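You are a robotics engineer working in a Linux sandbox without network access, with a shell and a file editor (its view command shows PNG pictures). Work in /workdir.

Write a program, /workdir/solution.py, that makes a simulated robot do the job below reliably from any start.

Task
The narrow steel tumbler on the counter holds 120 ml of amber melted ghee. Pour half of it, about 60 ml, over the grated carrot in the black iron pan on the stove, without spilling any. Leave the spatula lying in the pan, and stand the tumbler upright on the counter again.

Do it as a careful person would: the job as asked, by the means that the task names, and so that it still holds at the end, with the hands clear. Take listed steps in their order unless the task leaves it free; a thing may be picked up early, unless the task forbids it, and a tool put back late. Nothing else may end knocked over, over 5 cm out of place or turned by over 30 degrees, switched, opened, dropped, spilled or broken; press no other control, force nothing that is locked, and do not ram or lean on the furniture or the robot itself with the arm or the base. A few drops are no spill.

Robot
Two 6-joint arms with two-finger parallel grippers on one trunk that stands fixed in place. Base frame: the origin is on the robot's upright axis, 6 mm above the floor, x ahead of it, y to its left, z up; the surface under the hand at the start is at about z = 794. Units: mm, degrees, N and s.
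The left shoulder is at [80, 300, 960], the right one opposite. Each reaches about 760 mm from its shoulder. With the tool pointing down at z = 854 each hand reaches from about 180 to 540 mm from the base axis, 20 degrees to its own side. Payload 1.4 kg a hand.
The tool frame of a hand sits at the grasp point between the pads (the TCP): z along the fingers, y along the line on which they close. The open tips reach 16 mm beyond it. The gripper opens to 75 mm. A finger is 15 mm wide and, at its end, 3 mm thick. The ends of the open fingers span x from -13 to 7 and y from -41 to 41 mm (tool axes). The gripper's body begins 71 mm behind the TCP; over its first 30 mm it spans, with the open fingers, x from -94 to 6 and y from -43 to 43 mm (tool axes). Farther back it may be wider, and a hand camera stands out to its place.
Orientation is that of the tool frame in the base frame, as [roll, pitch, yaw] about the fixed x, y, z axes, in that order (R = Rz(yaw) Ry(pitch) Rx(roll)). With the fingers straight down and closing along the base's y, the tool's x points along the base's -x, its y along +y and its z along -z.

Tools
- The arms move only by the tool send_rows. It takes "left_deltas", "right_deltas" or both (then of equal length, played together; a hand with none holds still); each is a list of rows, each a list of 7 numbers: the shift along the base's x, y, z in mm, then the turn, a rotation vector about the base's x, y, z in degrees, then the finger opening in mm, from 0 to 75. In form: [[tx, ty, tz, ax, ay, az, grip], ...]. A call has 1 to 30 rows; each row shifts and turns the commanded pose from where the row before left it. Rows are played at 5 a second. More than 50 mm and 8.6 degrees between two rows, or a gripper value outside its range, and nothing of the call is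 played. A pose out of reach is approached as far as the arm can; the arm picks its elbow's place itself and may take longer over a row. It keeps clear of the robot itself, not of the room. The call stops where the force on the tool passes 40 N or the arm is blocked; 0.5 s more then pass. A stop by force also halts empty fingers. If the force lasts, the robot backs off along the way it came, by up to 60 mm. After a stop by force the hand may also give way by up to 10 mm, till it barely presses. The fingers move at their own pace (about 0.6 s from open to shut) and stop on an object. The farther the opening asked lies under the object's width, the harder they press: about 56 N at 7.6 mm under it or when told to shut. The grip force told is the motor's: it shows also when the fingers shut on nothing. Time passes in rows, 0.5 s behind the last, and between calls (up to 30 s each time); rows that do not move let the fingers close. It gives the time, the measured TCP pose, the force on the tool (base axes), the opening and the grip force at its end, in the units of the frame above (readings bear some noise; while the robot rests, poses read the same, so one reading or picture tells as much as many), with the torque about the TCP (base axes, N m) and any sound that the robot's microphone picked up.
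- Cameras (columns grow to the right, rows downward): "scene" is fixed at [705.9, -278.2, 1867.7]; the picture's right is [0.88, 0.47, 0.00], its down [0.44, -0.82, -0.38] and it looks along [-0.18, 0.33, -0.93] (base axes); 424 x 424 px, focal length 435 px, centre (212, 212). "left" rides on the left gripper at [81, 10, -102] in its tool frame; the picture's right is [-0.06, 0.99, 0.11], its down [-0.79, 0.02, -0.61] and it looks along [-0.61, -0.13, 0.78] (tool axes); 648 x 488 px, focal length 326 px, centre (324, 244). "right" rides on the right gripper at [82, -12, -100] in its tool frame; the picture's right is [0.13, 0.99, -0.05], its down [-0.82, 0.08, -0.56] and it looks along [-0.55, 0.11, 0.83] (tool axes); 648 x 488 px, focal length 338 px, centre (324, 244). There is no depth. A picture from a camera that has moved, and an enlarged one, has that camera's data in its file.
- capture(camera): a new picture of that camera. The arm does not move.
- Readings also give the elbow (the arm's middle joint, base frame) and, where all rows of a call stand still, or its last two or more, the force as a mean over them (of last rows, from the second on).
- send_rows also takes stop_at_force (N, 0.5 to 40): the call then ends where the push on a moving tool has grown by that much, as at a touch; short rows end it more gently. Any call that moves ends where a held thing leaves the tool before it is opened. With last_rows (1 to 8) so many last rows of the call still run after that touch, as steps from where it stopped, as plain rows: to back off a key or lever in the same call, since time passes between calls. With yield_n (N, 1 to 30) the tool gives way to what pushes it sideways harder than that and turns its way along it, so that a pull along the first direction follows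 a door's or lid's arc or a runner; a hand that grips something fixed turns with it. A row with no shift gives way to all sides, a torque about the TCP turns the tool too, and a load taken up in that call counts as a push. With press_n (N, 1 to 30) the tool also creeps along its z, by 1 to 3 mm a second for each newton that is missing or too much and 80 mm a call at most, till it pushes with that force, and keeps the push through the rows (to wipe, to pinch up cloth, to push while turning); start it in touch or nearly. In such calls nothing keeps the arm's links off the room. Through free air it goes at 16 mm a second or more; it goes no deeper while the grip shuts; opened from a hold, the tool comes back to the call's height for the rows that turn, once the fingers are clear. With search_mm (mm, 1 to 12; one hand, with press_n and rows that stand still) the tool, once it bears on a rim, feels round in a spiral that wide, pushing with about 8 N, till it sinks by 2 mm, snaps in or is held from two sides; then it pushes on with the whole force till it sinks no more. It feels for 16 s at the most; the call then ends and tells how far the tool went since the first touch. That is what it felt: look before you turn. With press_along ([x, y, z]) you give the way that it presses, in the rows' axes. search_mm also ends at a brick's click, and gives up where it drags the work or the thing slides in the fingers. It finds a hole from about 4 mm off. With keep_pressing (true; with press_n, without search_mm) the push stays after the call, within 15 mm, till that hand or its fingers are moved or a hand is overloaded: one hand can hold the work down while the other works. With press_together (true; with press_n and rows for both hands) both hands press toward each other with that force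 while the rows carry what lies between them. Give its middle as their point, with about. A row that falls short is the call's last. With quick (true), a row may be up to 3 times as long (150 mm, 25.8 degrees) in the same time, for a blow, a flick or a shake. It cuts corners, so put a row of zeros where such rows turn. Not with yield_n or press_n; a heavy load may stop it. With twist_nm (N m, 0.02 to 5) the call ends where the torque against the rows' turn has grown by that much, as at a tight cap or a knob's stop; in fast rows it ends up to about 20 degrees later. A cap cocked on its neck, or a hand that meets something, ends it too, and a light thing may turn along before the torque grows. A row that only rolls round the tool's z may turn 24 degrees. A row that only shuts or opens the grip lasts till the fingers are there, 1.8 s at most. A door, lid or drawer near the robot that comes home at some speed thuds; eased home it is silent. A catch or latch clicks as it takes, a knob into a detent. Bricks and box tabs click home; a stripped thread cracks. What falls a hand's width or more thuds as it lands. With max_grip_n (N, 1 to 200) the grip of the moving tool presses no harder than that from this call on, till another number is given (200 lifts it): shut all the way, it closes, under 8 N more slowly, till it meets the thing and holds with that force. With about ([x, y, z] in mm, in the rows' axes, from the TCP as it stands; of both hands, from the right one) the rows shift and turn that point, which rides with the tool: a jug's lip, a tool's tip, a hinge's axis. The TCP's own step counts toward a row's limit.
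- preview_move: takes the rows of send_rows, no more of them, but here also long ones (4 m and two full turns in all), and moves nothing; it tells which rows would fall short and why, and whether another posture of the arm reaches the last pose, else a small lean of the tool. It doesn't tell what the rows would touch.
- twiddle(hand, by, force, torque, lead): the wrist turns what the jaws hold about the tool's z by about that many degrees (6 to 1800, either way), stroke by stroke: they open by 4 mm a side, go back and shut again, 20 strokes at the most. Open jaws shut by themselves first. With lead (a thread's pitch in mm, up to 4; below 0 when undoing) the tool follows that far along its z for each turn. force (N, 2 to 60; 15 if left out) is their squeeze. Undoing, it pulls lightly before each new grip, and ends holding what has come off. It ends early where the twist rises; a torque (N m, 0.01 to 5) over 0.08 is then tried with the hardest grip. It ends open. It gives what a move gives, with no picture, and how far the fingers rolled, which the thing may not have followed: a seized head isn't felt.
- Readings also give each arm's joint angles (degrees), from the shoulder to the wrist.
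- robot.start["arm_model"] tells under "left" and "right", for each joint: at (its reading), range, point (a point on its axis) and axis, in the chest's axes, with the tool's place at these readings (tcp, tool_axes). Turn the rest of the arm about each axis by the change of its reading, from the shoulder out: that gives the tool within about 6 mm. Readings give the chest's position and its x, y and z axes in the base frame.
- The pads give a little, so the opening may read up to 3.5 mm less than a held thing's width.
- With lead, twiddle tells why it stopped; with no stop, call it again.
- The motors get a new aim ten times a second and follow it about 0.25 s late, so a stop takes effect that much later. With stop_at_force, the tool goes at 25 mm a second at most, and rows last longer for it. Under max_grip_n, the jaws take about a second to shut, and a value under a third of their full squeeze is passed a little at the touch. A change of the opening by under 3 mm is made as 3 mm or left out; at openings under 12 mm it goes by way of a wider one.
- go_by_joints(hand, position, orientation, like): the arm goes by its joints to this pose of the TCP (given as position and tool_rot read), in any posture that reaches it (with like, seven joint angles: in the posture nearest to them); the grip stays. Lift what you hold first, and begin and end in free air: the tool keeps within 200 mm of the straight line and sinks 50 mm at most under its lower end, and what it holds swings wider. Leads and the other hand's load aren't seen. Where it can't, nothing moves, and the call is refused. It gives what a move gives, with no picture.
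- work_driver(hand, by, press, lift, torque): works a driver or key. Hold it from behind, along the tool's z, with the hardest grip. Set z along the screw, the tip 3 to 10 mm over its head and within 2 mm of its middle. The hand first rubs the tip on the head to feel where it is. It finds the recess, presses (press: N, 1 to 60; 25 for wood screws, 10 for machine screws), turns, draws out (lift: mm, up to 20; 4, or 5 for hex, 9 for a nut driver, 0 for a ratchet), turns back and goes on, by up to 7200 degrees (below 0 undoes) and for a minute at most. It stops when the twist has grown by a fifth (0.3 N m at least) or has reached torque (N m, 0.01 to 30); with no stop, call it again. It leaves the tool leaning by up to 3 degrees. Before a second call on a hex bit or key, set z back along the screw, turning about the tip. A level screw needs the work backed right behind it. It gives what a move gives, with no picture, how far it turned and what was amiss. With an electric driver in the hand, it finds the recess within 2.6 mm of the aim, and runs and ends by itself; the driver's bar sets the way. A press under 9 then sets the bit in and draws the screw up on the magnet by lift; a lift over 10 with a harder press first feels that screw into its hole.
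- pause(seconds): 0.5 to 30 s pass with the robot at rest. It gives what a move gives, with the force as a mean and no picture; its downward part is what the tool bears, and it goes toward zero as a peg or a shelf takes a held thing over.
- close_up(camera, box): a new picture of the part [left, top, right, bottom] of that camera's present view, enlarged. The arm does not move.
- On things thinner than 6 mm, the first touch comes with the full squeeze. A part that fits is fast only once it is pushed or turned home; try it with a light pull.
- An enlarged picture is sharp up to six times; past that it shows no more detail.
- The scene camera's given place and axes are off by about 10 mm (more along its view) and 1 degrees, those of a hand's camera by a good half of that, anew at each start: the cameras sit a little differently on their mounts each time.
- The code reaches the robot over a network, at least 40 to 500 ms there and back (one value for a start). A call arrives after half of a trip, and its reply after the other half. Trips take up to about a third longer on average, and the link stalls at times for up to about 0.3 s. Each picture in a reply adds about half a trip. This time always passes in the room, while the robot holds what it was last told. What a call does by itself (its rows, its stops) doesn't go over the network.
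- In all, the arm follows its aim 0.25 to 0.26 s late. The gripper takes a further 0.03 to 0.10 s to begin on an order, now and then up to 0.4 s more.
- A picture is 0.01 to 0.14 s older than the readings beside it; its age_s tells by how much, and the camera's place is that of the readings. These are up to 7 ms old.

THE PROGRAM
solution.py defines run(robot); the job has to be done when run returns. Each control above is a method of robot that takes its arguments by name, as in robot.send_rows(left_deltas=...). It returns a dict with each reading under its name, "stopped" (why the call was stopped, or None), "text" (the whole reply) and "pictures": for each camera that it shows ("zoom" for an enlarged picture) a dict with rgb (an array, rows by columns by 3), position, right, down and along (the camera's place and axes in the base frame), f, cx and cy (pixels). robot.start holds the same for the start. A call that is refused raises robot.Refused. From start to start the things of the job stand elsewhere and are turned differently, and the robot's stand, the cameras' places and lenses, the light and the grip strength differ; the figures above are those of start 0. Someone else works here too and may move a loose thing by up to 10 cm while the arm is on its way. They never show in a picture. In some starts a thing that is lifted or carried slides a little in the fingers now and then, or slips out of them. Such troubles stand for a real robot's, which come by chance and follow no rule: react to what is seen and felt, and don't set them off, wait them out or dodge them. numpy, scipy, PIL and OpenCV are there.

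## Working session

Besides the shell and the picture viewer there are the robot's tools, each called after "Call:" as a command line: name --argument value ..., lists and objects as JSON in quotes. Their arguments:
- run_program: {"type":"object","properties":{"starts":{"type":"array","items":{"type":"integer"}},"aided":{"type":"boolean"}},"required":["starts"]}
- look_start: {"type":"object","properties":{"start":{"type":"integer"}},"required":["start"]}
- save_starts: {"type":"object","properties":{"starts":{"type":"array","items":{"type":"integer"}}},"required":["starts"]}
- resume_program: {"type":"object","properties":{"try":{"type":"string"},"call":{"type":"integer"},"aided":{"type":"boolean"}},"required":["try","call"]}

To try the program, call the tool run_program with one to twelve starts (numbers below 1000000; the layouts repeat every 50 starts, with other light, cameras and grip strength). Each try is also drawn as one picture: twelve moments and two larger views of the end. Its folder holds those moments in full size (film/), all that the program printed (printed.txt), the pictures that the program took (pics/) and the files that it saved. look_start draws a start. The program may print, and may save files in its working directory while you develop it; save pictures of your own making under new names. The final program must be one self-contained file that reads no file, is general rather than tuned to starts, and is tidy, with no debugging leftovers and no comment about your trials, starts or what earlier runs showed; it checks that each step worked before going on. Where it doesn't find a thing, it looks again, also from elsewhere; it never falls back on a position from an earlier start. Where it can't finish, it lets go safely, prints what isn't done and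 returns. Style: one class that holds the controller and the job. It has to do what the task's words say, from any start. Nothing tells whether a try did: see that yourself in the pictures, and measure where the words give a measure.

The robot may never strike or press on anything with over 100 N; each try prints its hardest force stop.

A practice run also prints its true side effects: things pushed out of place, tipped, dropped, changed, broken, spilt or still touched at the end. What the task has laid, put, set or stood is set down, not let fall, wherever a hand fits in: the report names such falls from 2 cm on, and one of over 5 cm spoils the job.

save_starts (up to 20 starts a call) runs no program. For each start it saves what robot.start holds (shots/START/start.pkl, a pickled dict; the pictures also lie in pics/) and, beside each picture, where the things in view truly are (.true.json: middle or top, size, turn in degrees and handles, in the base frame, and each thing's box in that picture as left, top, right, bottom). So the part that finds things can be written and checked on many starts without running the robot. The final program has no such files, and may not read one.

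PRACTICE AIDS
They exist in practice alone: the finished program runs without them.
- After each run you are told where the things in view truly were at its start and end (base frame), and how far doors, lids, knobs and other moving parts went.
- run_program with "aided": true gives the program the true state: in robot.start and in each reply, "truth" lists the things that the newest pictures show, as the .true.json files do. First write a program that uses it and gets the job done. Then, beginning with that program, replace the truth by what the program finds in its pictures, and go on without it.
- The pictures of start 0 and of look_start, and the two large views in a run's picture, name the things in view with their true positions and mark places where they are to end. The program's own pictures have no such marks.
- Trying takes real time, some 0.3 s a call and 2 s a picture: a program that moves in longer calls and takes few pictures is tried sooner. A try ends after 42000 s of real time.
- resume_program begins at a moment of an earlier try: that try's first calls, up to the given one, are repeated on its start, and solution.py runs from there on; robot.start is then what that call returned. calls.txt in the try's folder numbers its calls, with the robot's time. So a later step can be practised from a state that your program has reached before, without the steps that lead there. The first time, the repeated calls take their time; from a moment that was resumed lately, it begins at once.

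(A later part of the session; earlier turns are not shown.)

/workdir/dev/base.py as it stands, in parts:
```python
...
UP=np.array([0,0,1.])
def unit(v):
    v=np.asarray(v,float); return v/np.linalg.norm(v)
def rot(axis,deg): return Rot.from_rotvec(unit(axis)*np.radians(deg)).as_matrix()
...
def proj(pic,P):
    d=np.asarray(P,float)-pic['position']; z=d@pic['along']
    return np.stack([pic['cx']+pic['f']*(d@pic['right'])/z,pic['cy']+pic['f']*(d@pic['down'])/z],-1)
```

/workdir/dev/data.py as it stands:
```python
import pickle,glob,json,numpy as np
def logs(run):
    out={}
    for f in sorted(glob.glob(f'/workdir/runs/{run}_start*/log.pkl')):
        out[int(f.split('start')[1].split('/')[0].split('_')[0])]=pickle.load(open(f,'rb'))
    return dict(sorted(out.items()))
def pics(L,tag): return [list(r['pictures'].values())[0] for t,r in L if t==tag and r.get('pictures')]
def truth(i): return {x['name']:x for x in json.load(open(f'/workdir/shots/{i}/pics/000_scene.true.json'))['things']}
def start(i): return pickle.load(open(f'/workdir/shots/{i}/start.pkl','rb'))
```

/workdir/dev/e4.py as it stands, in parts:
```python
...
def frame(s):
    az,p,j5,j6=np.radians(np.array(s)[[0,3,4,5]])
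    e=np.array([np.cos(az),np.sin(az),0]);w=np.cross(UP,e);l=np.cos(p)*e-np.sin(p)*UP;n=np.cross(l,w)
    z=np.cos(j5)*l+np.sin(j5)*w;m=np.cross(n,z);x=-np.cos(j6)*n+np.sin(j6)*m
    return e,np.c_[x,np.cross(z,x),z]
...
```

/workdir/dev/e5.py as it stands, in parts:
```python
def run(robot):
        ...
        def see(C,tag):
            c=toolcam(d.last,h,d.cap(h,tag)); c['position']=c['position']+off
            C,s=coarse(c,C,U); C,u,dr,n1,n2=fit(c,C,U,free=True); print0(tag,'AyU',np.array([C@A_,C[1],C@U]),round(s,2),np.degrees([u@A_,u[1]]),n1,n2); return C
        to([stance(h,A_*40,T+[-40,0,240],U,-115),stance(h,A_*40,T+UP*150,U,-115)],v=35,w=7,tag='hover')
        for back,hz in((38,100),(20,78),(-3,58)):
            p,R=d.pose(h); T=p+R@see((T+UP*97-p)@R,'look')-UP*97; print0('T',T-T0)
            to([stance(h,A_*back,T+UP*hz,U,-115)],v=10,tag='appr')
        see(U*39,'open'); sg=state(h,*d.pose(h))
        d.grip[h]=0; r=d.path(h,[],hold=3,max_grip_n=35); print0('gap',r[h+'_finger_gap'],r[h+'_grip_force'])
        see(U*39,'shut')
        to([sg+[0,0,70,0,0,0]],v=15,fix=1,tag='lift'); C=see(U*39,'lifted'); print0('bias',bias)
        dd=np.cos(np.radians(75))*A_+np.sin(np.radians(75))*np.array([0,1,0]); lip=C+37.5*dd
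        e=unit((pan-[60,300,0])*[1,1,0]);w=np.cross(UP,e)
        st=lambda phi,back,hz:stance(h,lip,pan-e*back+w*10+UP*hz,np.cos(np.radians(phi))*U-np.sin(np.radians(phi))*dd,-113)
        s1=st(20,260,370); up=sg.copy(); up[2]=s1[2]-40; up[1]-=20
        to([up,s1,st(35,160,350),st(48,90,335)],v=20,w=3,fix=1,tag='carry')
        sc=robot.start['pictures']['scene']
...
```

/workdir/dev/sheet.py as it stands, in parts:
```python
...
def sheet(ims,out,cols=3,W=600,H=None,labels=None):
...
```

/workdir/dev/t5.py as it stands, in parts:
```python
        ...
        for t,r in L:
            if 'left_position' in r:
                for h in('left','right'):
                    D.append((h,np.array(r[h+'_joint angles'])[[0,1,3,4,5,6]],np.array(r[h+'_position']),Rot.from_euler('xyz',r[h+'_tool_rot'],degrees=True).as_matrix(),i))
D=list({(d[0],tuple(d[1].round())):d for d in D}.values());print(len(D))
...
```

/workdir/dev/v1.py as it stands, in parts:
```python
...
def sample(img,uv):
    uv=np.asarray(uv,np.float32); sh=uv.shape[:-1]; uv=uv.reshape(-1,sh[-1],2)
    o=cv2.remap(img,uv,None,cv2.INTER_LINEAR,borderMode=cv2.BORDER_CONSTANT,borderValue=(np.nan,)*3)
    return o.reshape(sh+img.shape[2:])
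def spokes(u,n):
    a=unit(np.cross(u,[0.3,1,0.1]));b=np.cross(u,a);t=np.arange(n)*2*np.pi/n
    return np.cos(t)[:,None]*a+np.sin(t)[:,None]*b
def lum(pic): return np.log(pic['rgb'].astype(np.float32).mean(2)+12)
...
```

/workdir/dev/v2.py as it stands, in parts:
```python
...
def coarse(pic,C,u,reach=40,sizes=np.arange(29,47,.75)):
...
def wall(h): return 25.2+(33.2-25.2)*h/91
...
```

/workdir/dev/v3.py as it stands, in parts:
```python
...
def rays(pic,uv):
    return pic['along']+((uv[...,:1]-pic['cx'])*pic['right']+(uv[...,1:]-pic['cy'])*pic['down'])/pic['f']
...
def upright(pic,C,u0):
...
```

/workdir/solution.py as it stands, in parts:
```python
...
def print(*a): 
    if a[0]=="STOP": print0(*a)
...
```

View /workdir/dev/s.png

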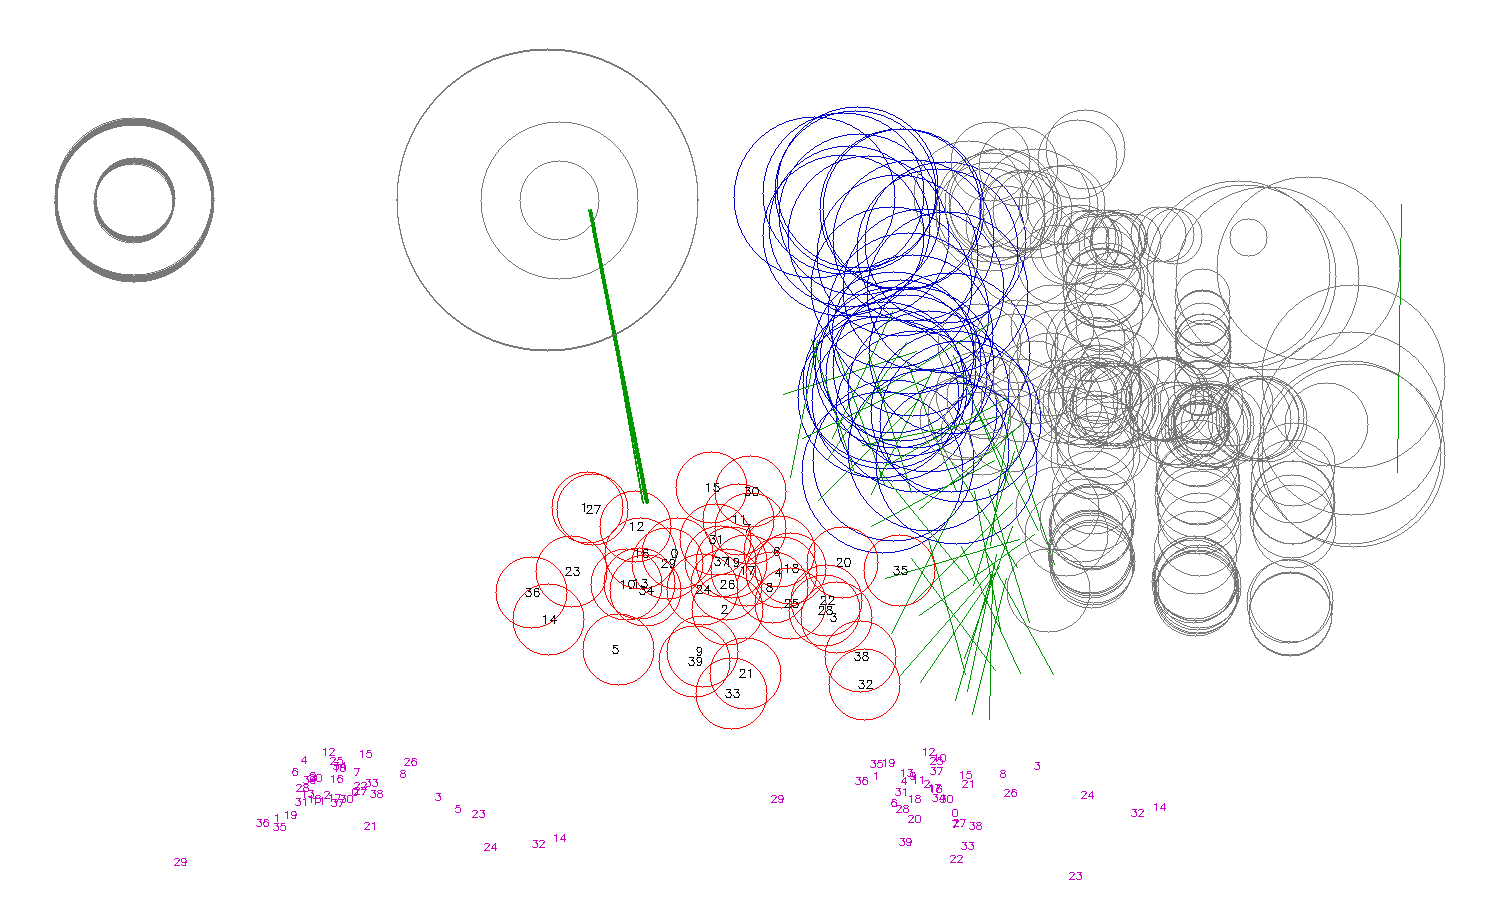

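```bash
cd /workdir/dev; cat > p1.py <<'E'
from v3 import *
def ground(pic,uv,z):
    d=rays(pic,np.asarray(uv,float));return pic['position']+d*((z-pic['position'][2])/d[...,2:])
def carrot_mask(pic):
    f=np.log(cv2.GaussianBlur(pic['rgb'].astype(np.float32),(0,0),1)+8);red=f[...,0]-(f[...,1]+f[...,2])/2
    return red>.15
def carrot(pic,z):
    m=cv2.morphologyEx(carrot_mask(pic).astype(np.uint8),cv2.MORPH_OPEN,np.ones((5,5)));best=(0,None)
    for c in cv2.findContours(m,cv2.RETR_EXTERNAL,cv2.CHAIN_APPROX_NONE)[0]:
        P=ground(pic,c[:,0],z)[:,:2].astype(np.float32);mid,r=cv2.minEnclosingCircle(P);a=cv2.contourArea(P)
        if 85<r<165 and a>best[0]: best=(a,np.r_[mid,z],r)
    return best
def contrast(pic,P,T,blur):
    gy,gx=np.gradient(cv2.GaussianBlur(lum(pic),(0,0),blur));uv=proj(pic,P);t=proj(pic,P+T)-uv;t/=np.linalg.norm(t,axis=-1,keepdims=True)
    m=np.nan_to_num(sample(gx,uv)*t[...,1]-sample(gy,uv)*t[...,0])*blur;return m/(abs(m)+.08)
def panrim(pic,C):
    S=spokes(UP,90);T=np.cross(S,UP);ray=unit(C-pic['position']);B=np.array([[1,0,0],[0,1,0],ray*2.5]);px=pic['f']/np.linalg.norm(C-pic['position'])
    for st,n,bl in((3,6,2.5),(.7,5,1.)):
        D=C+st*np.mgrid[-n:n+1,-n:n+1,-n:n+1].reshape(3,-1).T@B;sc=contrast(pic,D[:,None]+151.5*S,T,max(.8,bl*px)).mean(1);C=D[sc.argmax()]
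    return C,sc.max()
def spat(pic,C):
    t=np.linspace(.25,.97,40)[:,None];a,b=np.array([-10,-31,-28.]),np.array([-303,-87,24.]);T=unit(b-a);N=unit(np.cross(UP,T));ang=np.arange(-180,180,.5)
    R=Rot.from_euler('z',ang[:,None],degrees=True).as_matrix().transpose(0,2,1);best=(0,)
    for w in(9,10,11,12,13):
        sc=np.minimum(*[np.abs(contrast(pic,C+(a+t*(b-a)+sg*w*N)@R,(T@R)[:,None],1.5)) for sg in(1,-1)]).mean(1)
        best=max(best,(sc.max(),ang[sc.argmax()],w,sc[abs(ang-ang[sc.argmax()])>8].max()))
    return best
def rings(pic,z,radius,x=(180,950),y=(-900,900),st=2.):
    gx,gy=np.arange(*x,st),np.arange(*y,st);P=np.stack([*np.meshgrid(gx,gy),np.full((len(gy),len(gx)),z)],-1)
    I=cv2.GaussianBlur(sample(lum(pic),proj(pic,P)),(0,0),.8);dy,dx=np.nan_to_num(np.gradient(I));g=(dx+1j*dy)**2;g/=abs(g)+.03**2
    n=int(radius/st)+5;yy,xx=np.mgrid[-n:n+1,-n:n+1]*st;k=np.exp(-.5*((np.hypot(xx,yy)-radius)/2.5)**2);k/=k.sum();t=2*np.arctan2(yy,xx)
    sc=cv2.filter2D(g.real,-1,k*np.cos(t))+cv2.filter2D(g.imag,-1,k*np.sin(t));pk=(sc==cv2.dilate(sc,np.ones((n,n))))&(sc>.15);o=np.argsort(-sc[pk])
    return P[pk][o],sc[pk][o]
def amber(pic,P):
    f=np.log(cv2.GaussianBlur(pic['rgb'].astype(np.float32),(0,0),.7)+6);Y=f[...,0]-f[...,2];S=spokes(UP,24)
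    return np.nanpercentile(sample(Y,proj(pic,P+np.arange(4,33,4)[:,None,None]*S)),85)-np.nanmedian(sample(Y,proj(pic,P+36*S)))
if __name__=='__main__':
    for i,L in logs('006').items():
        g=truth(i);z0=g['steel tumbler']['foot_top_z'][0];Ry=rot(UP,g['kadai pan']['yaw']+90);C0=np.array(g['kadai pan']['centre'])+Ry@[0,-13,0];C0[2]=z0+220
        T0=np.r_[g['steel tumbler']['centre'][:2],z0+97];p=pics(L,'ztum')[0];T,u,hh,dr,q=upright(p,coarse(p,T0,UP)[0],UP)
        c=carrot(pics(L,'parked')[0],990);p=pics(L,'zpan')[0];C,s=panrim(p,c[1]+UP*25);sp=spat(p,C)
        print(i,(T-T0).round(),'h %.0f q %.2f'%(hh,q),(C-C0).round(),'%.2f'%s,np.array(sp)-[0,g['kadai pan']['yaw']+90,0,0])
    for i in range(40):
        g=truth(i);p=start(i)['pictures']['scene'];c=carrot(p,990);T0=np.array(g['steel tumbler']['centre'])
        P,s=rings(p,897,35);a=np.array([amber(p,x) for x in P]);sc=s+np.clip(a,0,.6)*.6;k=np.argsort(-sc)
        o=''
        if 'steel milk pot' in g: M,ms=rings(p,903,80);d=np.linalg.norm((M-g['steel milk pot']['centre'])[:,:2],axis=1);o=(ms[d<40],ms[d>40][:1])
        print(i,(c[1]-g['kadai pan']['centre'])[:2].round(),round(c[2]),'|',(P[k[0]]-T0)[:2].round(),np.array([s[k[0]],a[k[0]],s[k[1]],a[k[1]]]),*o)
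E
python3 p1.py 2>&1 | grep -v -i warn
```

```text
4 [ 2. -7. 10.] h 46 q 0.98 [  7. -10.   2.] 0.26 [ 0.36 -0.5  10.    0.21]
5 [ 2. 18. -7.] h 49 q 0.89 [  8. -10. -50.] 0.42 [ 0.35 -0.5   9.    0.25]
9 [  2. -13.  28.] h 50 q 0.88 [-12. -12.  24.] 0.38 [ 0.48  1.   11.    0.28]
10 [ -3.   2. -10.] h 49 q 0.85 [ -9.   7. -23.] 0.38 [0.42 2.   9.   0.23]
13 [-11. -12.  30.] h 48 q 0.86 [-18. -15.  22.] 0.32 [ 0.47  0.   11.    0.22]
14 [ 2. 10. 13.] h 47 q 0.87 [  5.   4. -14.] 0.47 [ 0.42  1.   10.    0.21]
20 [-7. -4. 14.] h 50 q 0.91 [-48.  -2.  41.] 0.30 [ 0.48  2.   10.    0.26]
24 [12.  2. -1.] h 51 q 0.81 [ 13.   1. -19.] 0.54 [ 0.35  2.5  10.    0.18]
32 [  8. -12.   4.] h 47 q 0.98 [ -2. -26.   7.] 0.33 [ 0.42 -2.5  12.    0.24]
33 [-14.   5.  15.] h 50 q 0.86 [ -8.  17. -26.] 0.32 [ 0.41 -0.5  11.    0.24]
34 [ 7. 12. 12.] h 49 q 0.86 [10.  7. -4.] 0.51 [ 0.38  1.   10.    0.2 ]
36 [-0.  4.  5.] h 49 q 0.90 [-2.  7. -3.] 0.26 [0.34 2.   9.   0.24]
0 [  6. -15.] 140 | [-3. -2.] [0.7  0.85 0.3  0.78] [0.58] [0.39]
1 [  9. -16.] 135 | [ 13. -10.] [0.66 0.87 0.25 0.62] [0.59] [0.51]
2 [  2. -12.] 147 | [-7. 11.] [0.63 0.95 0.27 0.58] [0.46] [0.32]
3 [ 3. 19.] 136 | [20. 22.] [0.6  1.06 0.32 0.58] [0.54] [0.3]
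4 [ 12. -29.] 146 | [  4. -12.] [0.72 0.9  0.58 0.46] [0.55] [0.45]
5 [ 7. -7.] 147 | [ 4. 22.] [0.62 0.76 0.32 0.55] [0.68] [0.37]
6 [ 24. -15.] 150 | [13. 11.] [0.76 1.11 0.58 0.68] [0.67] [0.56]
7 [4. 7.] 147 | [ 2. 25.] [0.67 1.22 0.58 0.11] [0.56] [0.3]
8 [13.  1.] 148 | [ 0. 15.] [0.6  1.29 0.56 0.11] [0.45] [0.36]
9 [ 27. -30.] 157 | [  8. -19.] [0.6  1.19 0.3  0.42] [0.46] [0.35]
10 [-23.   6.] 132 | [-2.  1.] [0.67 1.06 0.31 0.58] [0.46] [0.32]
11 [-2. -5.] 141 | [-2.  2.] [0.68 0.97 0.45 0.78] [0.64] [0.61]
12 [-200.  146.] 95 | [21.  2.] [0.57 1.14 0.55 1.02] [0.68] [0.4]
13 [-17. -14.] 137 | [ -6. -10.] [0.63 1.04 0.32 0.53] [0.26] [0.47]
14 [-9.  2.] 134 | [ 2. 11.] [0.55 1.09 0.46 0.54]
15 [-20.  -0.] 135 | [  68. -431.] [0.56 0.88 0.55 1.47] [0.65] [0.38]
16 [-10. -11.] 130 | [ 12. -10.] [0.66 1.12 0.46 0.49] [0.63] [0.63]
17 [  0. -11.] 144 | [-6.  5.] [0.6  1.05 0.57 0.14] [0.6] [0.39]
18 [  5. -26.] 148 | [-4. -3.] [0.72 0.84 0.6  0.54] [0.66] [0.6]
19 [ -6. -21.] 142 | [ -4. -17.] [0.62 1.04 0.54 0.65] [0.59] [0.42]
20 [-32.  -1.] 134 | [-5. -4.] [0.71 0.86 0.56 0.12] [0.57] [0.37]
21 [-30.   8.] 136 | [-17.   9.] [0.62 1.04 0.57 0.7 ] [0.6] [0.62]
22 [2. 5.] 136 | [15. 18.] [0.63 1.18 0.41 0.67] [0.58] [0.36]
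23 [-11.   3.] 139 | [ 206. -589.] [0.53 0.45 0.36 0.92]
24 [ 8. -5.] 134 | [16.  4.] [0.68 0.6  0.6  0.9 ] [0.67] [0.56]
25 [-4.  4.] 138 | [  89. -469.] [0.63 0.49 0.56 1.27] [0.49] [0.44]
26 [ 7. -1.] 145 | [ 7. 17.] [0.61 1.36 0.6  0.84]
27 [-7. -1.] 136 | [5. 5.] [0.6  1.02 0.51 0.04] [0.57] [0.38]
28 [-19.   3.] 133 | [-3.  9.] [0.74 1.   0.68 0.61] [0.51] [0.6]
29 [ 27. -11.] 146 | [ -50. -555.] [0.65 0.48 0.61 0.44] [0.68] [0.4]
30 [-1. -5.] 143 | [-5. 11.] [0.61 1.07 0.59 0.  ] [0.65] [0.44]
31 [-20.   7.] 136 | [-3. 16.] [0.61 0.9  0.32 0.5 ] [0.62] [0.43]
32 [  9. -25.] 139 | [  56. -421.] [0.57 0.68 0.56 1.51] [0.67] [0.56]
33 [-5. -2.] 146 | [-22.  11.] [0.55 1.   0.72 0.01] [0.44] [0.37]
34 [ 20. -14.] 153 | [5. 8.] [0.66 0.81 0.65 0.48] [0.6] [0.34]
35 [18. 12.] 147 | [  87. -307.] [0.69 0.86 0.58 0.49] [0.66] [0.55]
36 [-7. -3.] 133 | [0. 4.] [0.63 0.84 0.53 0.51] [0.63] [0.57]
37 [10. -5.] 145 | [ 6. 19.] [0.55 1.41 0.49 0.63] [0.62] [0.45]
38 [ 18. -33.] 149 | [  9. -18.] [0.52 0.84 0.48 0.35] [0.47] [0.42]
39 [ -8. -15.] 133 | [  9. -11.] [0.59 1.25 0.31 0.65] [0.31] [0.33]
```

```bash
cd /workdir/dev; cat > t8.py <<'E'
from p1 import *
ims=[];lab=[]
LL=logs('006')
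for i in(4,5,20,33):
    L=LL[i];c=carrot(pics(L,'parked')[0],990);p=pics(L,'zpan')[0];C,s=panrim(p,c[1]+UP*25);im=(255*(p['rgb']/255)**.55).astype(np.uint8).copy()
    for u,v in proj(p,C+151.5*spokes(UP,40)): cv2.circle(im,(int(u+.5),int(v+.5)),1,(0,255,255),-1)
    ims.append(im);lab.append(i)
for i in(12,23,29,35):
    p=start(i)['pictures']['scene'];im=(255*(p['rgb']/255)**.7).astype(np.uint8).copy();u,v=proj(p,np.array(truth(i)['steel tumbler']['centre'])+UP*48);cv2.circle(im,(int(u),int(v)),25,(0,255,255),1);ims.append(im);lab.append(i)
sheet(ims,'s.png',4,424,424,lab)
E
python3 t8.py
```

```text
(no output)
```

View /workdir/dev/s.png

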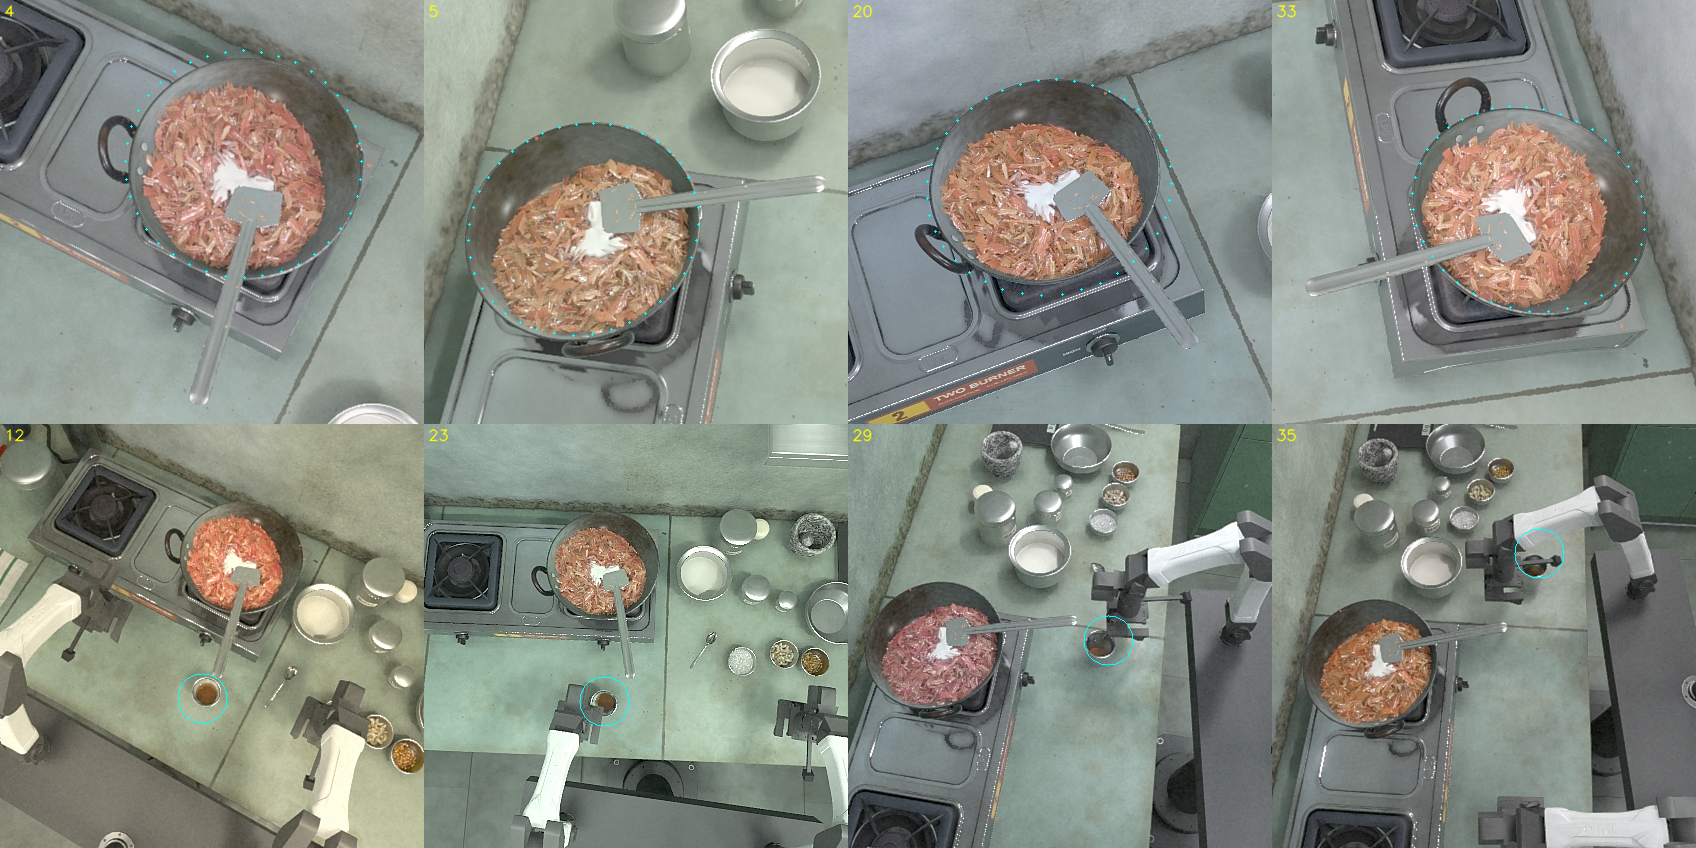

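```bash
cd /workdir/dev; cat > p2.py <<'E'
from p1 import *
def ring(pic,C,u,radius,sign,st,reach,spread):
    S=spokes(u,4); n=int(radius*(1+spread)/st)+4; g=np.arange(-int(reach/st)-n,int(reach/st)+n+1)*st
    P=C+g[None,:,None]*S[0]+g[:,None,None]*S[1]
    I=cv2.GaussianBlur(sign*sample(lum(pic),proj(pic,P)),(0,0),1.1)
    xx,yy,xy=[np.nan_to_num(cv2.Sobel(I,-1,*o))/4 for o in((2,0),(0,2),(1,1))]
    ridge=np.maximum(0,-(xx+yy)); w=ridge/(ridge+.02)/(np.hypot(xx-yy,2*xy)+1e-6)
    y,x=np.mgrid[-n:n+1,-n:n+1]*st; r=np.hypot(x,y); t=2*np.arctan2(y,x); best=(-1,)
    for R in np.arange(radius*(1-spread),radius*(1+spread),st):
        k=np.exp(-.5*((r-R)/st)**2); k/=k.sum()
        sc=-(cv2.filter2D((xx-yy)*w,-1,k*np.cos(t))+cv2.filter2D(2*xy*w,-1,k*np.sin(t)))[n:-n,n:-n]
        j,i=np.unravel_index(sc.argmax(),sc.shape)
        if sc[j,i]>best[0]: best=(sc[j,i],pic['position']+(P[j+n,i+n]-pic['position'])*radius/R)
    return best[::-1]
if __name__=='__main__':
    ims=[]
    for i,L in logs('006').items():
        g=truth(i);z0=g['steel tumbler']['foot_top_z'][0];Ry=rot(UP,g['kadai pan']['yaw']+90);C0=np.array(g['kadai pan']['centre'])+Ry@[0,-13,0];C0[2]=z0+220
        T0=np.r_[g['steel tumbler']['centre'][:2],z0+97];p=pics(L,'ztum')[0];T,u,hh,dr,q=upright(p,coarse(p,T0,UP)[0],UP)
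        c=carrot(pics(L,'parked')[0],T[2]+93);p=pics(L,'zpan')[0];C,s=ring(p,c[1]+UP*30,UP,150,-1,1.3,45,.05);sp=spat(p,C)
        print(i,(T-T0).round(),np.degrees(u[:2]).round(1),(C-C0).round(),'%.2f'%s,np.array(sp)-[0,g['kadai pan']['yaw']+90,0,0],(c[1]-C).round(),(p['position']-C).round())
        im=(255*(p['rgb']/255)**.55).astype(np.uint8).copy()
        for u,v in proj(p,np.vstack([C+150*spokes(UP,40),C+np.array([[-10,-31,-28.],[-303,-87,24.],[-43,156,52]])@rot(UP,sp[1]).T])): cv2.circle(im,(int(u+.5),int(v+.5)),1,(0,255,255),-1)
        if i in(4,5,20,33):ims.append(im)
    sheet(ims,'s.png',4,424,424)
E
python3 p2.py
```

```text
4 [ 2. -7. 10.] [-0.5  0.4] [  1. -15.  -5.] 0.38 [ 0.41 -1.5  11.    0.2 ] [  7.  -3. -16.] [-315. -145.  938.]
5 [ 2. 18. -7.] [-0.4 -0.1] [ -1.   9. -15.] 0.42 [ 0.32  1.   10.    0.23] [ 10.  -6. -23.] [-282.  455. 1119.]
9 [  2. -13.  28.] [-0.6  1.1] [-11. -11.  22.] 0.39 [ 0.49  1.   11.    0.27] [ 19.   2. -24.] [-594.   66.  866.]
10 [ -3.   2. -10.] [ 0.4 -0.2] [ -4.   5. -32.] 0.43 [ 0.42  2.   11.    0.24] [-19.  14.  -8.] [-425.   68.  923.]
13 [-11. -12.  30.] [-0.4  0.4] [-11. -15.  11.] 0.43 [ 0.45  0.   11.    0.24] [-18.  14. -11.] [-539.  -11. 1231.]
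14 [ 2. 10. 13.] [ 0.  -0.8] [-3.  4.  6.] 0.44 [ 0.44  0.5  10.    0.22] [  3.   4. -23.] [-275.   53. 1119.]
20 [-7. -4. 14.] [-0.1  1.2] [-23.  -2.   6.] 0.38 [ 0.51  2.   10.    0.29] [-14.  14. -22.] [-670.   20. 1181.]
24 [12.  2. -1.] [ 0.  -0.5] [ 13.   0. -22.] 0.48 [ 0.34  2.5  10.    0.18] [-5.  7. -9.] [-85. 162. 885.]
32 [  8. -12.   4.] [-0.7  0.1] [ 10. -20. -11.] 0.41 [ 0.42 -2.5  12.    0.24] [ -4.   6. -15.] [-507. -354.  960.]
33 [-14.   5.  15.] [ 0.3 -0.9] [-15.   2.  -7.] 0.41 [ 0.4  -1.5  10.    0.23] [ 1. -2. -8.] [-286. -469.  924.]
34 [ 7. 12. 12.] [-0.8 -0.1] [ 12.   5. -10.] 0.45 [ 0.36  1.   10.    0.22] [ 4. -5. -8.] [-261.   88.  911.]
36 [-0.  4.  5.] [-0.   0.3] [ -3.   3. -10.] 0.39 [0.34 1.5  9.   0.23] [-10.  13. -16.] [-256.  290.  933.]
```

View /workdir/dev/s.png

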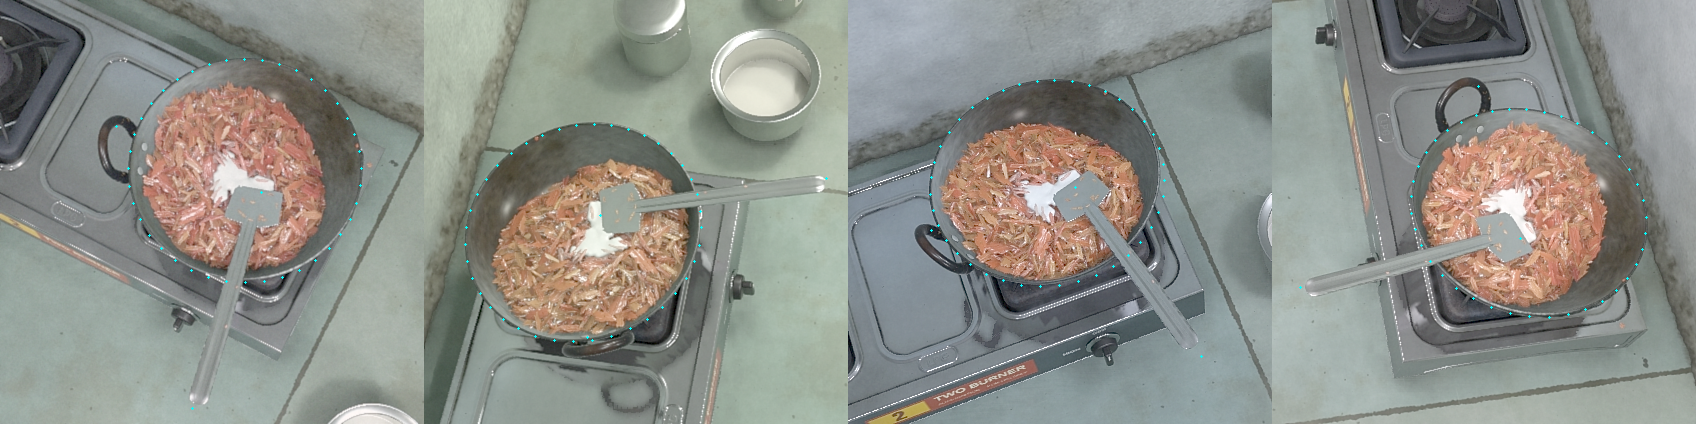

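```bash
cd /workdir/dev; cat > t9.py <<'E'
from p2 import *
D=[]
for i,L in logs('006').items():
    g=truth(i);z0=g['steel tumbler']['foot_top_z'][0];Ry=rot(UP,g['kadai pan']['yaw']+90);C0=np.array(g['kadai pan']['centre'])+Ry@[0,-13,0];C0[2]=z0+220
    T0=np.r_[g['steel tumbler']['centre'][:2],z0+97];p=pics(L,'ztum')[0];T=upright(p,coarse(p,T0,UP)[0],UP)[0]
    p=pics(L,'zpan')[0];C,s=ring(p,C0,UP,149,-1,1.3,45,.05);D.append((p,Ry,C0,T-T0,C))
best=(0,)
for a in(-6,-4,-2,0,2,4):
    row=[]
    for b in(-4,-2,0,2,4):
        o=[ring(p,C,Ry@unit([a,b,57.3]),149,-1,1.3,10,.025) for p,Ry,C0,e,C in D];row.append(np.mean([x[1] for x in o]))
        if row[-1]>best[0]:best=(row[-1],a,b,o)
    print(a,np.array(row)*100)
E_=np.array([x[0]-d[2]-d[3] for x,d in zip(best[3],D)]);print(E_.mean(0),E_.std(0))
t=np.linspace(.25,.95,40)[:,None];out=[]
for ya in range(-41,-20,3):
 for za in range(-46,-10,6):
  for yb in range(-102,-74,3):
   for zb in range(0,56,6): out.append((ya,za,yb,zb))
X=np.array(out,float);a=np.c_[X[:,0]*0-10,X[:,:2]][:,None];b=np.c_[X[:,0]*0-303,X[:,2:]][:,None];T=unit([-293,-56,52]);N=unit(np.cross(UP,T));sc=0
for (p,Ry,*_),(C,s) in zip(D,best[3]): sc+=np.minimum(*[np.abs(contrast(p,C+(a+t*(b-a)+sg*10.5*N)@Ry.T,Ry@T,1.5)) for sg in(1,-1)]).mean(1)/12
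for k in np.argsort(-sc)[:5]: print(X[k],sc[k])
E
time python3 t9.py
```

```text
-6 [32.06 33.6  34.62 35.15 34.65]
-4 [33.82 35.93 37.63 37.69 36.85]
-2 [34.55 37.44 40.89 41.94 39.17]
0 [34.58 38.69 41.37 42.18 40.65]
2 [33.61 37.67 41.04 43.75 41.98]
4 [31.24 34.61 37.84 40.89 39.37]
[  3.79  -1.72 -19.18] [2.38 5.09 6.86]
[-29. -16. -90.  42.] 0.33953832227400355
[-32. -16. -87.  42.] 0.3366879737624716
[-29. -16. -90.  48.] 0.3331310399336712
[-29. -22. -90.  48.] 0.33297612757403294
[-32. -16. -87.  48.] 0.3289440897988724
real	0m22.798s
user	0m22.148s
sys	0m0.872s
```

```bash
cd /workdir/dev; cat > sol.py <<'E'
"""Pour half of the ghee from the steel tumbler over the carrot in the pan.

The tumbler is taken from the side with the fingers slanting down, so that the hand's camera
looks straight into it. That camera guides the grasp and gauges the ghee, upright and tilted.

A posture is [bearing, reach, height, pitch, swing, roll]: the wrist's place about the arm's
upright axis, the last link's angle under the horizontal, and the last two joints. Units are
mm, degrees and ml.
"""
import itertools

import cv2
import numpy as np
from scipy.ndimage import gaussian_filter1d
from scipy.optimize import brentq, least_squares
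from scipy.spatial.transform import Rotation

X, Y, UP = np.eye(3)
SIDES = {"left": 1, "right": -1}

# The arm, and balls (x, y, z, radius in the tool frame) that cover the hand.
SHOULDER, UPPER_ARM, FOREARM, LAST_LINK = (20, 960), 264, 252.2, 74
WRIST = np.array([-44, 0, -166.25])
MAX_ROLL = 112
HAND_BALLS = np.array(
    [(x, side * y, z, r) for side in (1, -1) for x, y, z, r in (
        (0, 40, 8, 8), (-10, 43, -20, 16), (-8, 50, -58, 16), (-45, 48, -45, 16),
        (-88, 50, -62, 16), (-8, 30, -83, 14), (-80, 30, -83, 14))]
    + [(-44, 0, -110, 30), (-44, 0, -145, 30), (-44, 0, -175, 36), (-80, 0, -107, 18),
       (20, 0, -111, 8), (50, 0, -111, 8), (88, 0, -111, 24)], float)
FINGER_EDGES = np.array([
    [(6, 37, 10), (6, 40.8, -45)], [(-9, 37.5, 9.5), (-45, 37.5, -40)],
    [(6, 41, 12), (6, 44.8, -8)], [(6, 45.5, -12), (6, 60, -47)],
    [(5, 37.5, 14.2), (-5, 37.5, 14)], [(6, 42, -62), (6, 58, -62)]])

# The tumbler. Levels count from its inner floor.
RIM_RADIUS, RIM_HEIGHT, DEPTH = 36.2, 97, 96
FLOOR_RADIUS, NECK_RADIUS, NECK_LEVEL = 25.2, 33.2, 91
TAPER = (NECK_RADIUS - FLOOR_RADIUS) / NECK_LEVEL
REFRACTIVE_INDEX = 1.35
PORTION = 60

# The grasp: the tumbler's axis and the level way ahead, in the tool frame.
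AXIS, AHEAD = np.array([1, 0, -1]) / 2 ** 0.5, np.array([1, 0, 1]) / 2 ** 0.5
GRIP_HEIGHT, GRIP_FORCE, OPEN, LIFT = 56, 45, 75, 16
APPROACH = ((85, 100), (45, 48), (20, 21), (0, 0))  # behind and above the grasp
TUMBLER_BALLS = np.array([[*AXIS * at, r] for at, r in ((-38, 31), (-5, 33), (27, 39))])

# The cooker, from the middle of the pan's rim, with x toward the wall.
PAN_RADIUS, PAN_HEIGHT, CARROT_DEPTH = 148, 209, 18
SPATULA = np.array([[-10.0, -30, -15], [-303, -89, 38]])
PAN_HANDLE, KNOB = np.array([-43, 156, 28]), np.array([-196, 0, -154])
STOVE_MIDDLE, STOVE_HALF = np.array([-14, 221, -161]), np.array([160, 374, 48])
ROUGH_COUNTER = 794
AMPLE_ROOM, ENOUGH_ROOM = 40, 24


def unit(vectors):
    return vectors / np.linalg.norm(vectors, axis=-1, keepdims=True)


def length(vectors):
    return np.linalg.norm(vectors, axis=-1)


def angle(a, b):
    return np.degrees(np.arccos(np.clip(a @ b, -1, 1)))


def spokes(axis, count):
    """Unit vectors spread evenly round an axis."""
    first = unit(np.cross(axis, [0.3, 1, 0.1]))
    turns = np.linspace(0, 2 * np.pi, count, endpoint=False)[:, None]
    return np.cos(turns) * first + np.sin(turns) * np.cross(axis, first)


def box_distance(excess):
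    """Signed distance from a box or cylinder, given how far a point is beyond each face."""
    return length(np.maximum(excess, 0)) + np.minimum(excess.max(-1), 0)


def post_distance(points, top, radius):
    offset = points - top
    return box_distance(np.stack([length(offset[..., :2]) - radius, offset[..., 2]], -1))


def rod_distance(points, a, b):
    along = np.clip((points - a) @ (b - a) / length(b - a) ** 2, 0, 1)
    return length(points - a - along[..., None] * (b - a))


def project(picture, points):
    offset = points - picture["position"]
    scale = picture["f"] / (offset @ picture["along"])
    return np.stack([picture["cx"] + scale * (offset @ picture["right"]),
                     picture["cy"] + scale * (offset @ picture["down"])], -1)


def rays(picture, pixels):
    return picture["along"] + ((pixels[..., :1] - picture["cx"]) * picture["right"]
                               + (pixels[..., 1:] - picture["cy"]) * picture["down"]) / picture["f"]


def on_plane(picture, pixels, point, normal):
    ways = rays(picture, pixels)
    reach = ((point - picture["position"]) @ normal) / (ways @ normal)
    return picture["position"] + ways * reach[..., None]


def sample(image, pixels):
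    """The image's values at the pixels, NaN outside it."""
    grid = np.asarray(pixels, np.float32).reshape(-1, pixels.shape[-2], 2)
    values = cv2.remap(image, grid, None, cv2.INTER_LINEAR, borderValue=np.nan)
    return values.reshape(pixels.shape[:-1])


def blur(image, sigma):
    return cv2.GaussianBlur(image, (0, 0), sigma)


def brightness(picture):
    return np.log(picture["rgb"].astype(np.float32).mean(2) + 12)


def outlines(mask, speck):
    mask = cv2.morphologyEx(mask.astype(np.uint8), cv2.MORPH_OPEN, np.ones((speck, speck)))
    return [c[:, 0] for c in cv2.findContours(mask, cv2.RETR_EXTERNAL, cv2.CHAIN_APPROX_NONE)[0]]


class GheePourer:
    """The controller and the job. A step that fails its check raises RuntimeError."""

    def __init__(self, robot):
        self.robot = robot
        self.reply = robot.start
        self.random = np.random.default_rng(0)
        self.aim = {hand: self.posture(hand) for hand in SIDES}
        self.sag = {hand: np.zeros(6) for hand in SIDES}  # the aim less the posture reached
        self.camera_shift = {}
        self.shift = np.zeros(3)  # a place by the arm's readings less that by the scene camera
        self.lean = np.zeros(3)  # turns the true upright into the one by the arm's readings
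        self.pan = self.cooker_axes = self.foot = None  # by the scene camera
        self.pots = []
        self.hand = None  # the arm at work
        self.stand = None  # the tumbler's place and the lean there, while the hand is at it
        self.held = None  # the held tumbler's rim and axis, in the tool frame
        self.plan = None  # the way to pour, while the tumbler is over the pan
        self.full = self.remaining = None

    # Kinematics. These take one posture or any array of them.

    @staticmethod
    def arm_base(hand):
        return np.array([60.0, 300 * SIDES[hand], 0])

    @staticmethod
    def wrist_axes(posture):
        """The way outward, the last link's way, the swing's axis and the tool's axes."""
        bearing, pitch, swing, roll = (np.radians(posture[..., k, None]) for k in (0, 3, 4, 5))
        outward = np.cos(bearing) * X + np.sin(bearing) * Y
        across = np.cross(UP, outward)
        link = np.cos(pitch) * outward - np.sin(pitch) * UP
        hinge = np.cross(link, across)
        z = np.cos(swing) * link + np.sin(swing) * across
        x = np.sin(roll) * np.cross(hinge, z) - np.cos(roll) * hinge
        return outward, link, hinge, np.stack([x, np.cross(z, x), z], -1)

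    def tool_pose(self, hand, posture):
        outward, _, _, axes = self.wrist_axes(posture)
        wrist = self.arm_base(hand) + posture[..., 1:2] * outward + posture[..., 2:3] * UP
        return wrist - axes @ WRIST, axes

    def read_pose(self, hand):
        axes = Rotation.from_euler("xyz", self.reply[hand + "_tool_rot"], degrees=True)
        return np.array(self.reply[hand + "_position"], float), axes.as_matrix()

    def posture(self, hand):
        """The posture that the arm reads."""
        place, axes = self.read_pose(hand)
        x, _, z = axes.T
        wrist = place + axes @ WRIST - self.arm_base(hand)
        outward = unit(wrist * [1, 1, 0])
        across = np.cross(UP, outward)
        hinge = unit(np.cross(z, across))
        bearing, *hand_angles = np.degrees([
            np.arctan2(wrist[1], wrist[0]), np.arctan2(-z[2], z @ outward),
            np.arcsin(z @ across), np.arctan2(x @ np.cross(hinge, z), -x @ hinge)])
        return np.array([bearing, wrist @ outward, wrist[2], *hand_angles])

    def posture_for(self, hand, point, place, upward, roll):
        """The posture that puts a point of the tool at a place, with a way of the tool upward."""
        cos, sin = np.cos(np.radians(roll)), np.sin(np.radians(roll))
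        pitch = np.degrees(np.arccos(sin * upward[1] - cos * upward[0]))
        swing = np.degrees(np.arctan2(sin * upward[0] + cos * upward[1], -upward[2]))
        lever = self.wrist_axes(np.array([0, 0, 0, pitch, swing, roll]))[3] @ (point - WRIST)
        x, y, z = np.moveaxis(place - self.arm_base(hand), -1, 0)
        reach = np.sqrt(np.maximum(x * x + y * y - lever[1] ** 2, 0))
        bearing = np.degrees(np.arctan2(y, x) - np.arctan2(lever[1], reach))
        parts = np.broadcast_arrays(bearing, reach - lever[0], z - lever[2], pitch, swing, roll)
        return np.stack(parts, -1)

    @staticmethod
    def arm_shape(posture):
        """The upper arm's angle from upright (radians), and about how many mm the joints spare."""
        pitch = np.radians(posture[..., 3])
        out = posture[..., 1] - SHOULDER[0] - LAST_LINK * np.cos(pitch)
        up = posture[..., 2] - SHOULDER[1] + LAST_LINK * np.sin(pitch)
        span = np.hypot(out, up)
        bend = (span ** 2 - UPPER_ARM ** 2 - FOREARM ** 2) / (2 * UPPER_ARM * FOREARM)
        elbow = np.arccos(np.clip(bend, -1, 1))
        upper = np.arctan2(out, up) - np.arctan2(FOREARM * np.sin(elbow),
                                                 UPPER_ARM + FOREARM * np.cos(elbow))
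        wrist = np.degrees(pitch - upper - elbow) + 90
        return upper, np.min([515 - span, span - 150, 2 * (101 - wrist), 2 * (wrist + 74)], 0)

    # Motion.

    def play(self, hand, rows, **options):
        """Send rows; if they end early, take up the aim from where the arm is."""
        opening = OPEN if self.held is None or hand != self.hand else 0
        rows = [[*map(float, row), opening] for row in rows]
        for first in range(0, len(rows), 30):
            self.reply = self.robot.send_rows(**{hand + "_deltas": rows[first:first + 30]}, **options)
            if self.reply["stopped"] or "out of reach" in self.reply["text"]:
                self.aim[hand] = self.posture(hand) + self.sag[hand]
                raise RuntimeError(f"the {hand} arm stopped: {self.reply['stopped'] or 'out of reach'}")

    def drive(self, hand, aim, speed):
        """Lead the aim to a posture, kept within the joints' ranges, at speed mm a row."""
        aim = np.append(aim[:5], np.clip(aim[5], -MAX_ROLL - 3, MAX_ROLL + 3))
        for _ in range(30):
            if self.arm_shape(aim)[1] < 0:
                aim[1] -= 1
        change = aim - self.aim[hand]
        travel = max(length(change * [9, 1, 1, 3, 3, 1]), 5 * length(change * [1, 0, 0, 1, 1, 1]))
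        count = int(travel / speed) + 1
        places, axes = self.tool_pose(hand, np.linspace(self.aim[hand], aim, count + 1))
        turns = Rotation.from_matrix(axes[1:] @ axes[:-1].transpose(0, 2, 1)).as_rotvec(degrees=True)
        rows = []
        for row in np.hstack([np.diff(places, axis=0), turns]):
            parts = int(max(length(row[:3]) / 48, length(row[3:]) / 8)) + 1
            rows += [row / parts] * parts
        self.aim[hand] = aim
        self.play(hand, rows)

    def move(self, hand, posture, speed=12, settle=0):
        """Go to a posture, learning how far the soft joints stay behind their aim."""
        for _ in range(settle + 1):
            self.drive(hand, posture + self.sag[hand], speed)
            self.sag[hand] += 0.8 * (self.aim[hand] - self.posture(hand) - self.sag[hand])
            miss = length(self.read_pose(hand)[0] - self.tool_pose(hand, posture)[0])
            if miss < 3:
                return
        if miss > 45:
            raise RuntimeError(f"the {hand} hand is {miss:.0f} mm off its aim")

    def travel(self, hand, goal):
        """Go to a posture by way of two others, chosen for room on a short way."""
        start = self.posture(hand)
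        best = np.array([[0, 0, 40, 0.3], [0, 0, 40, 0.7]])
        for spread in (1, 1, 0.5, 0.25, 0.12):
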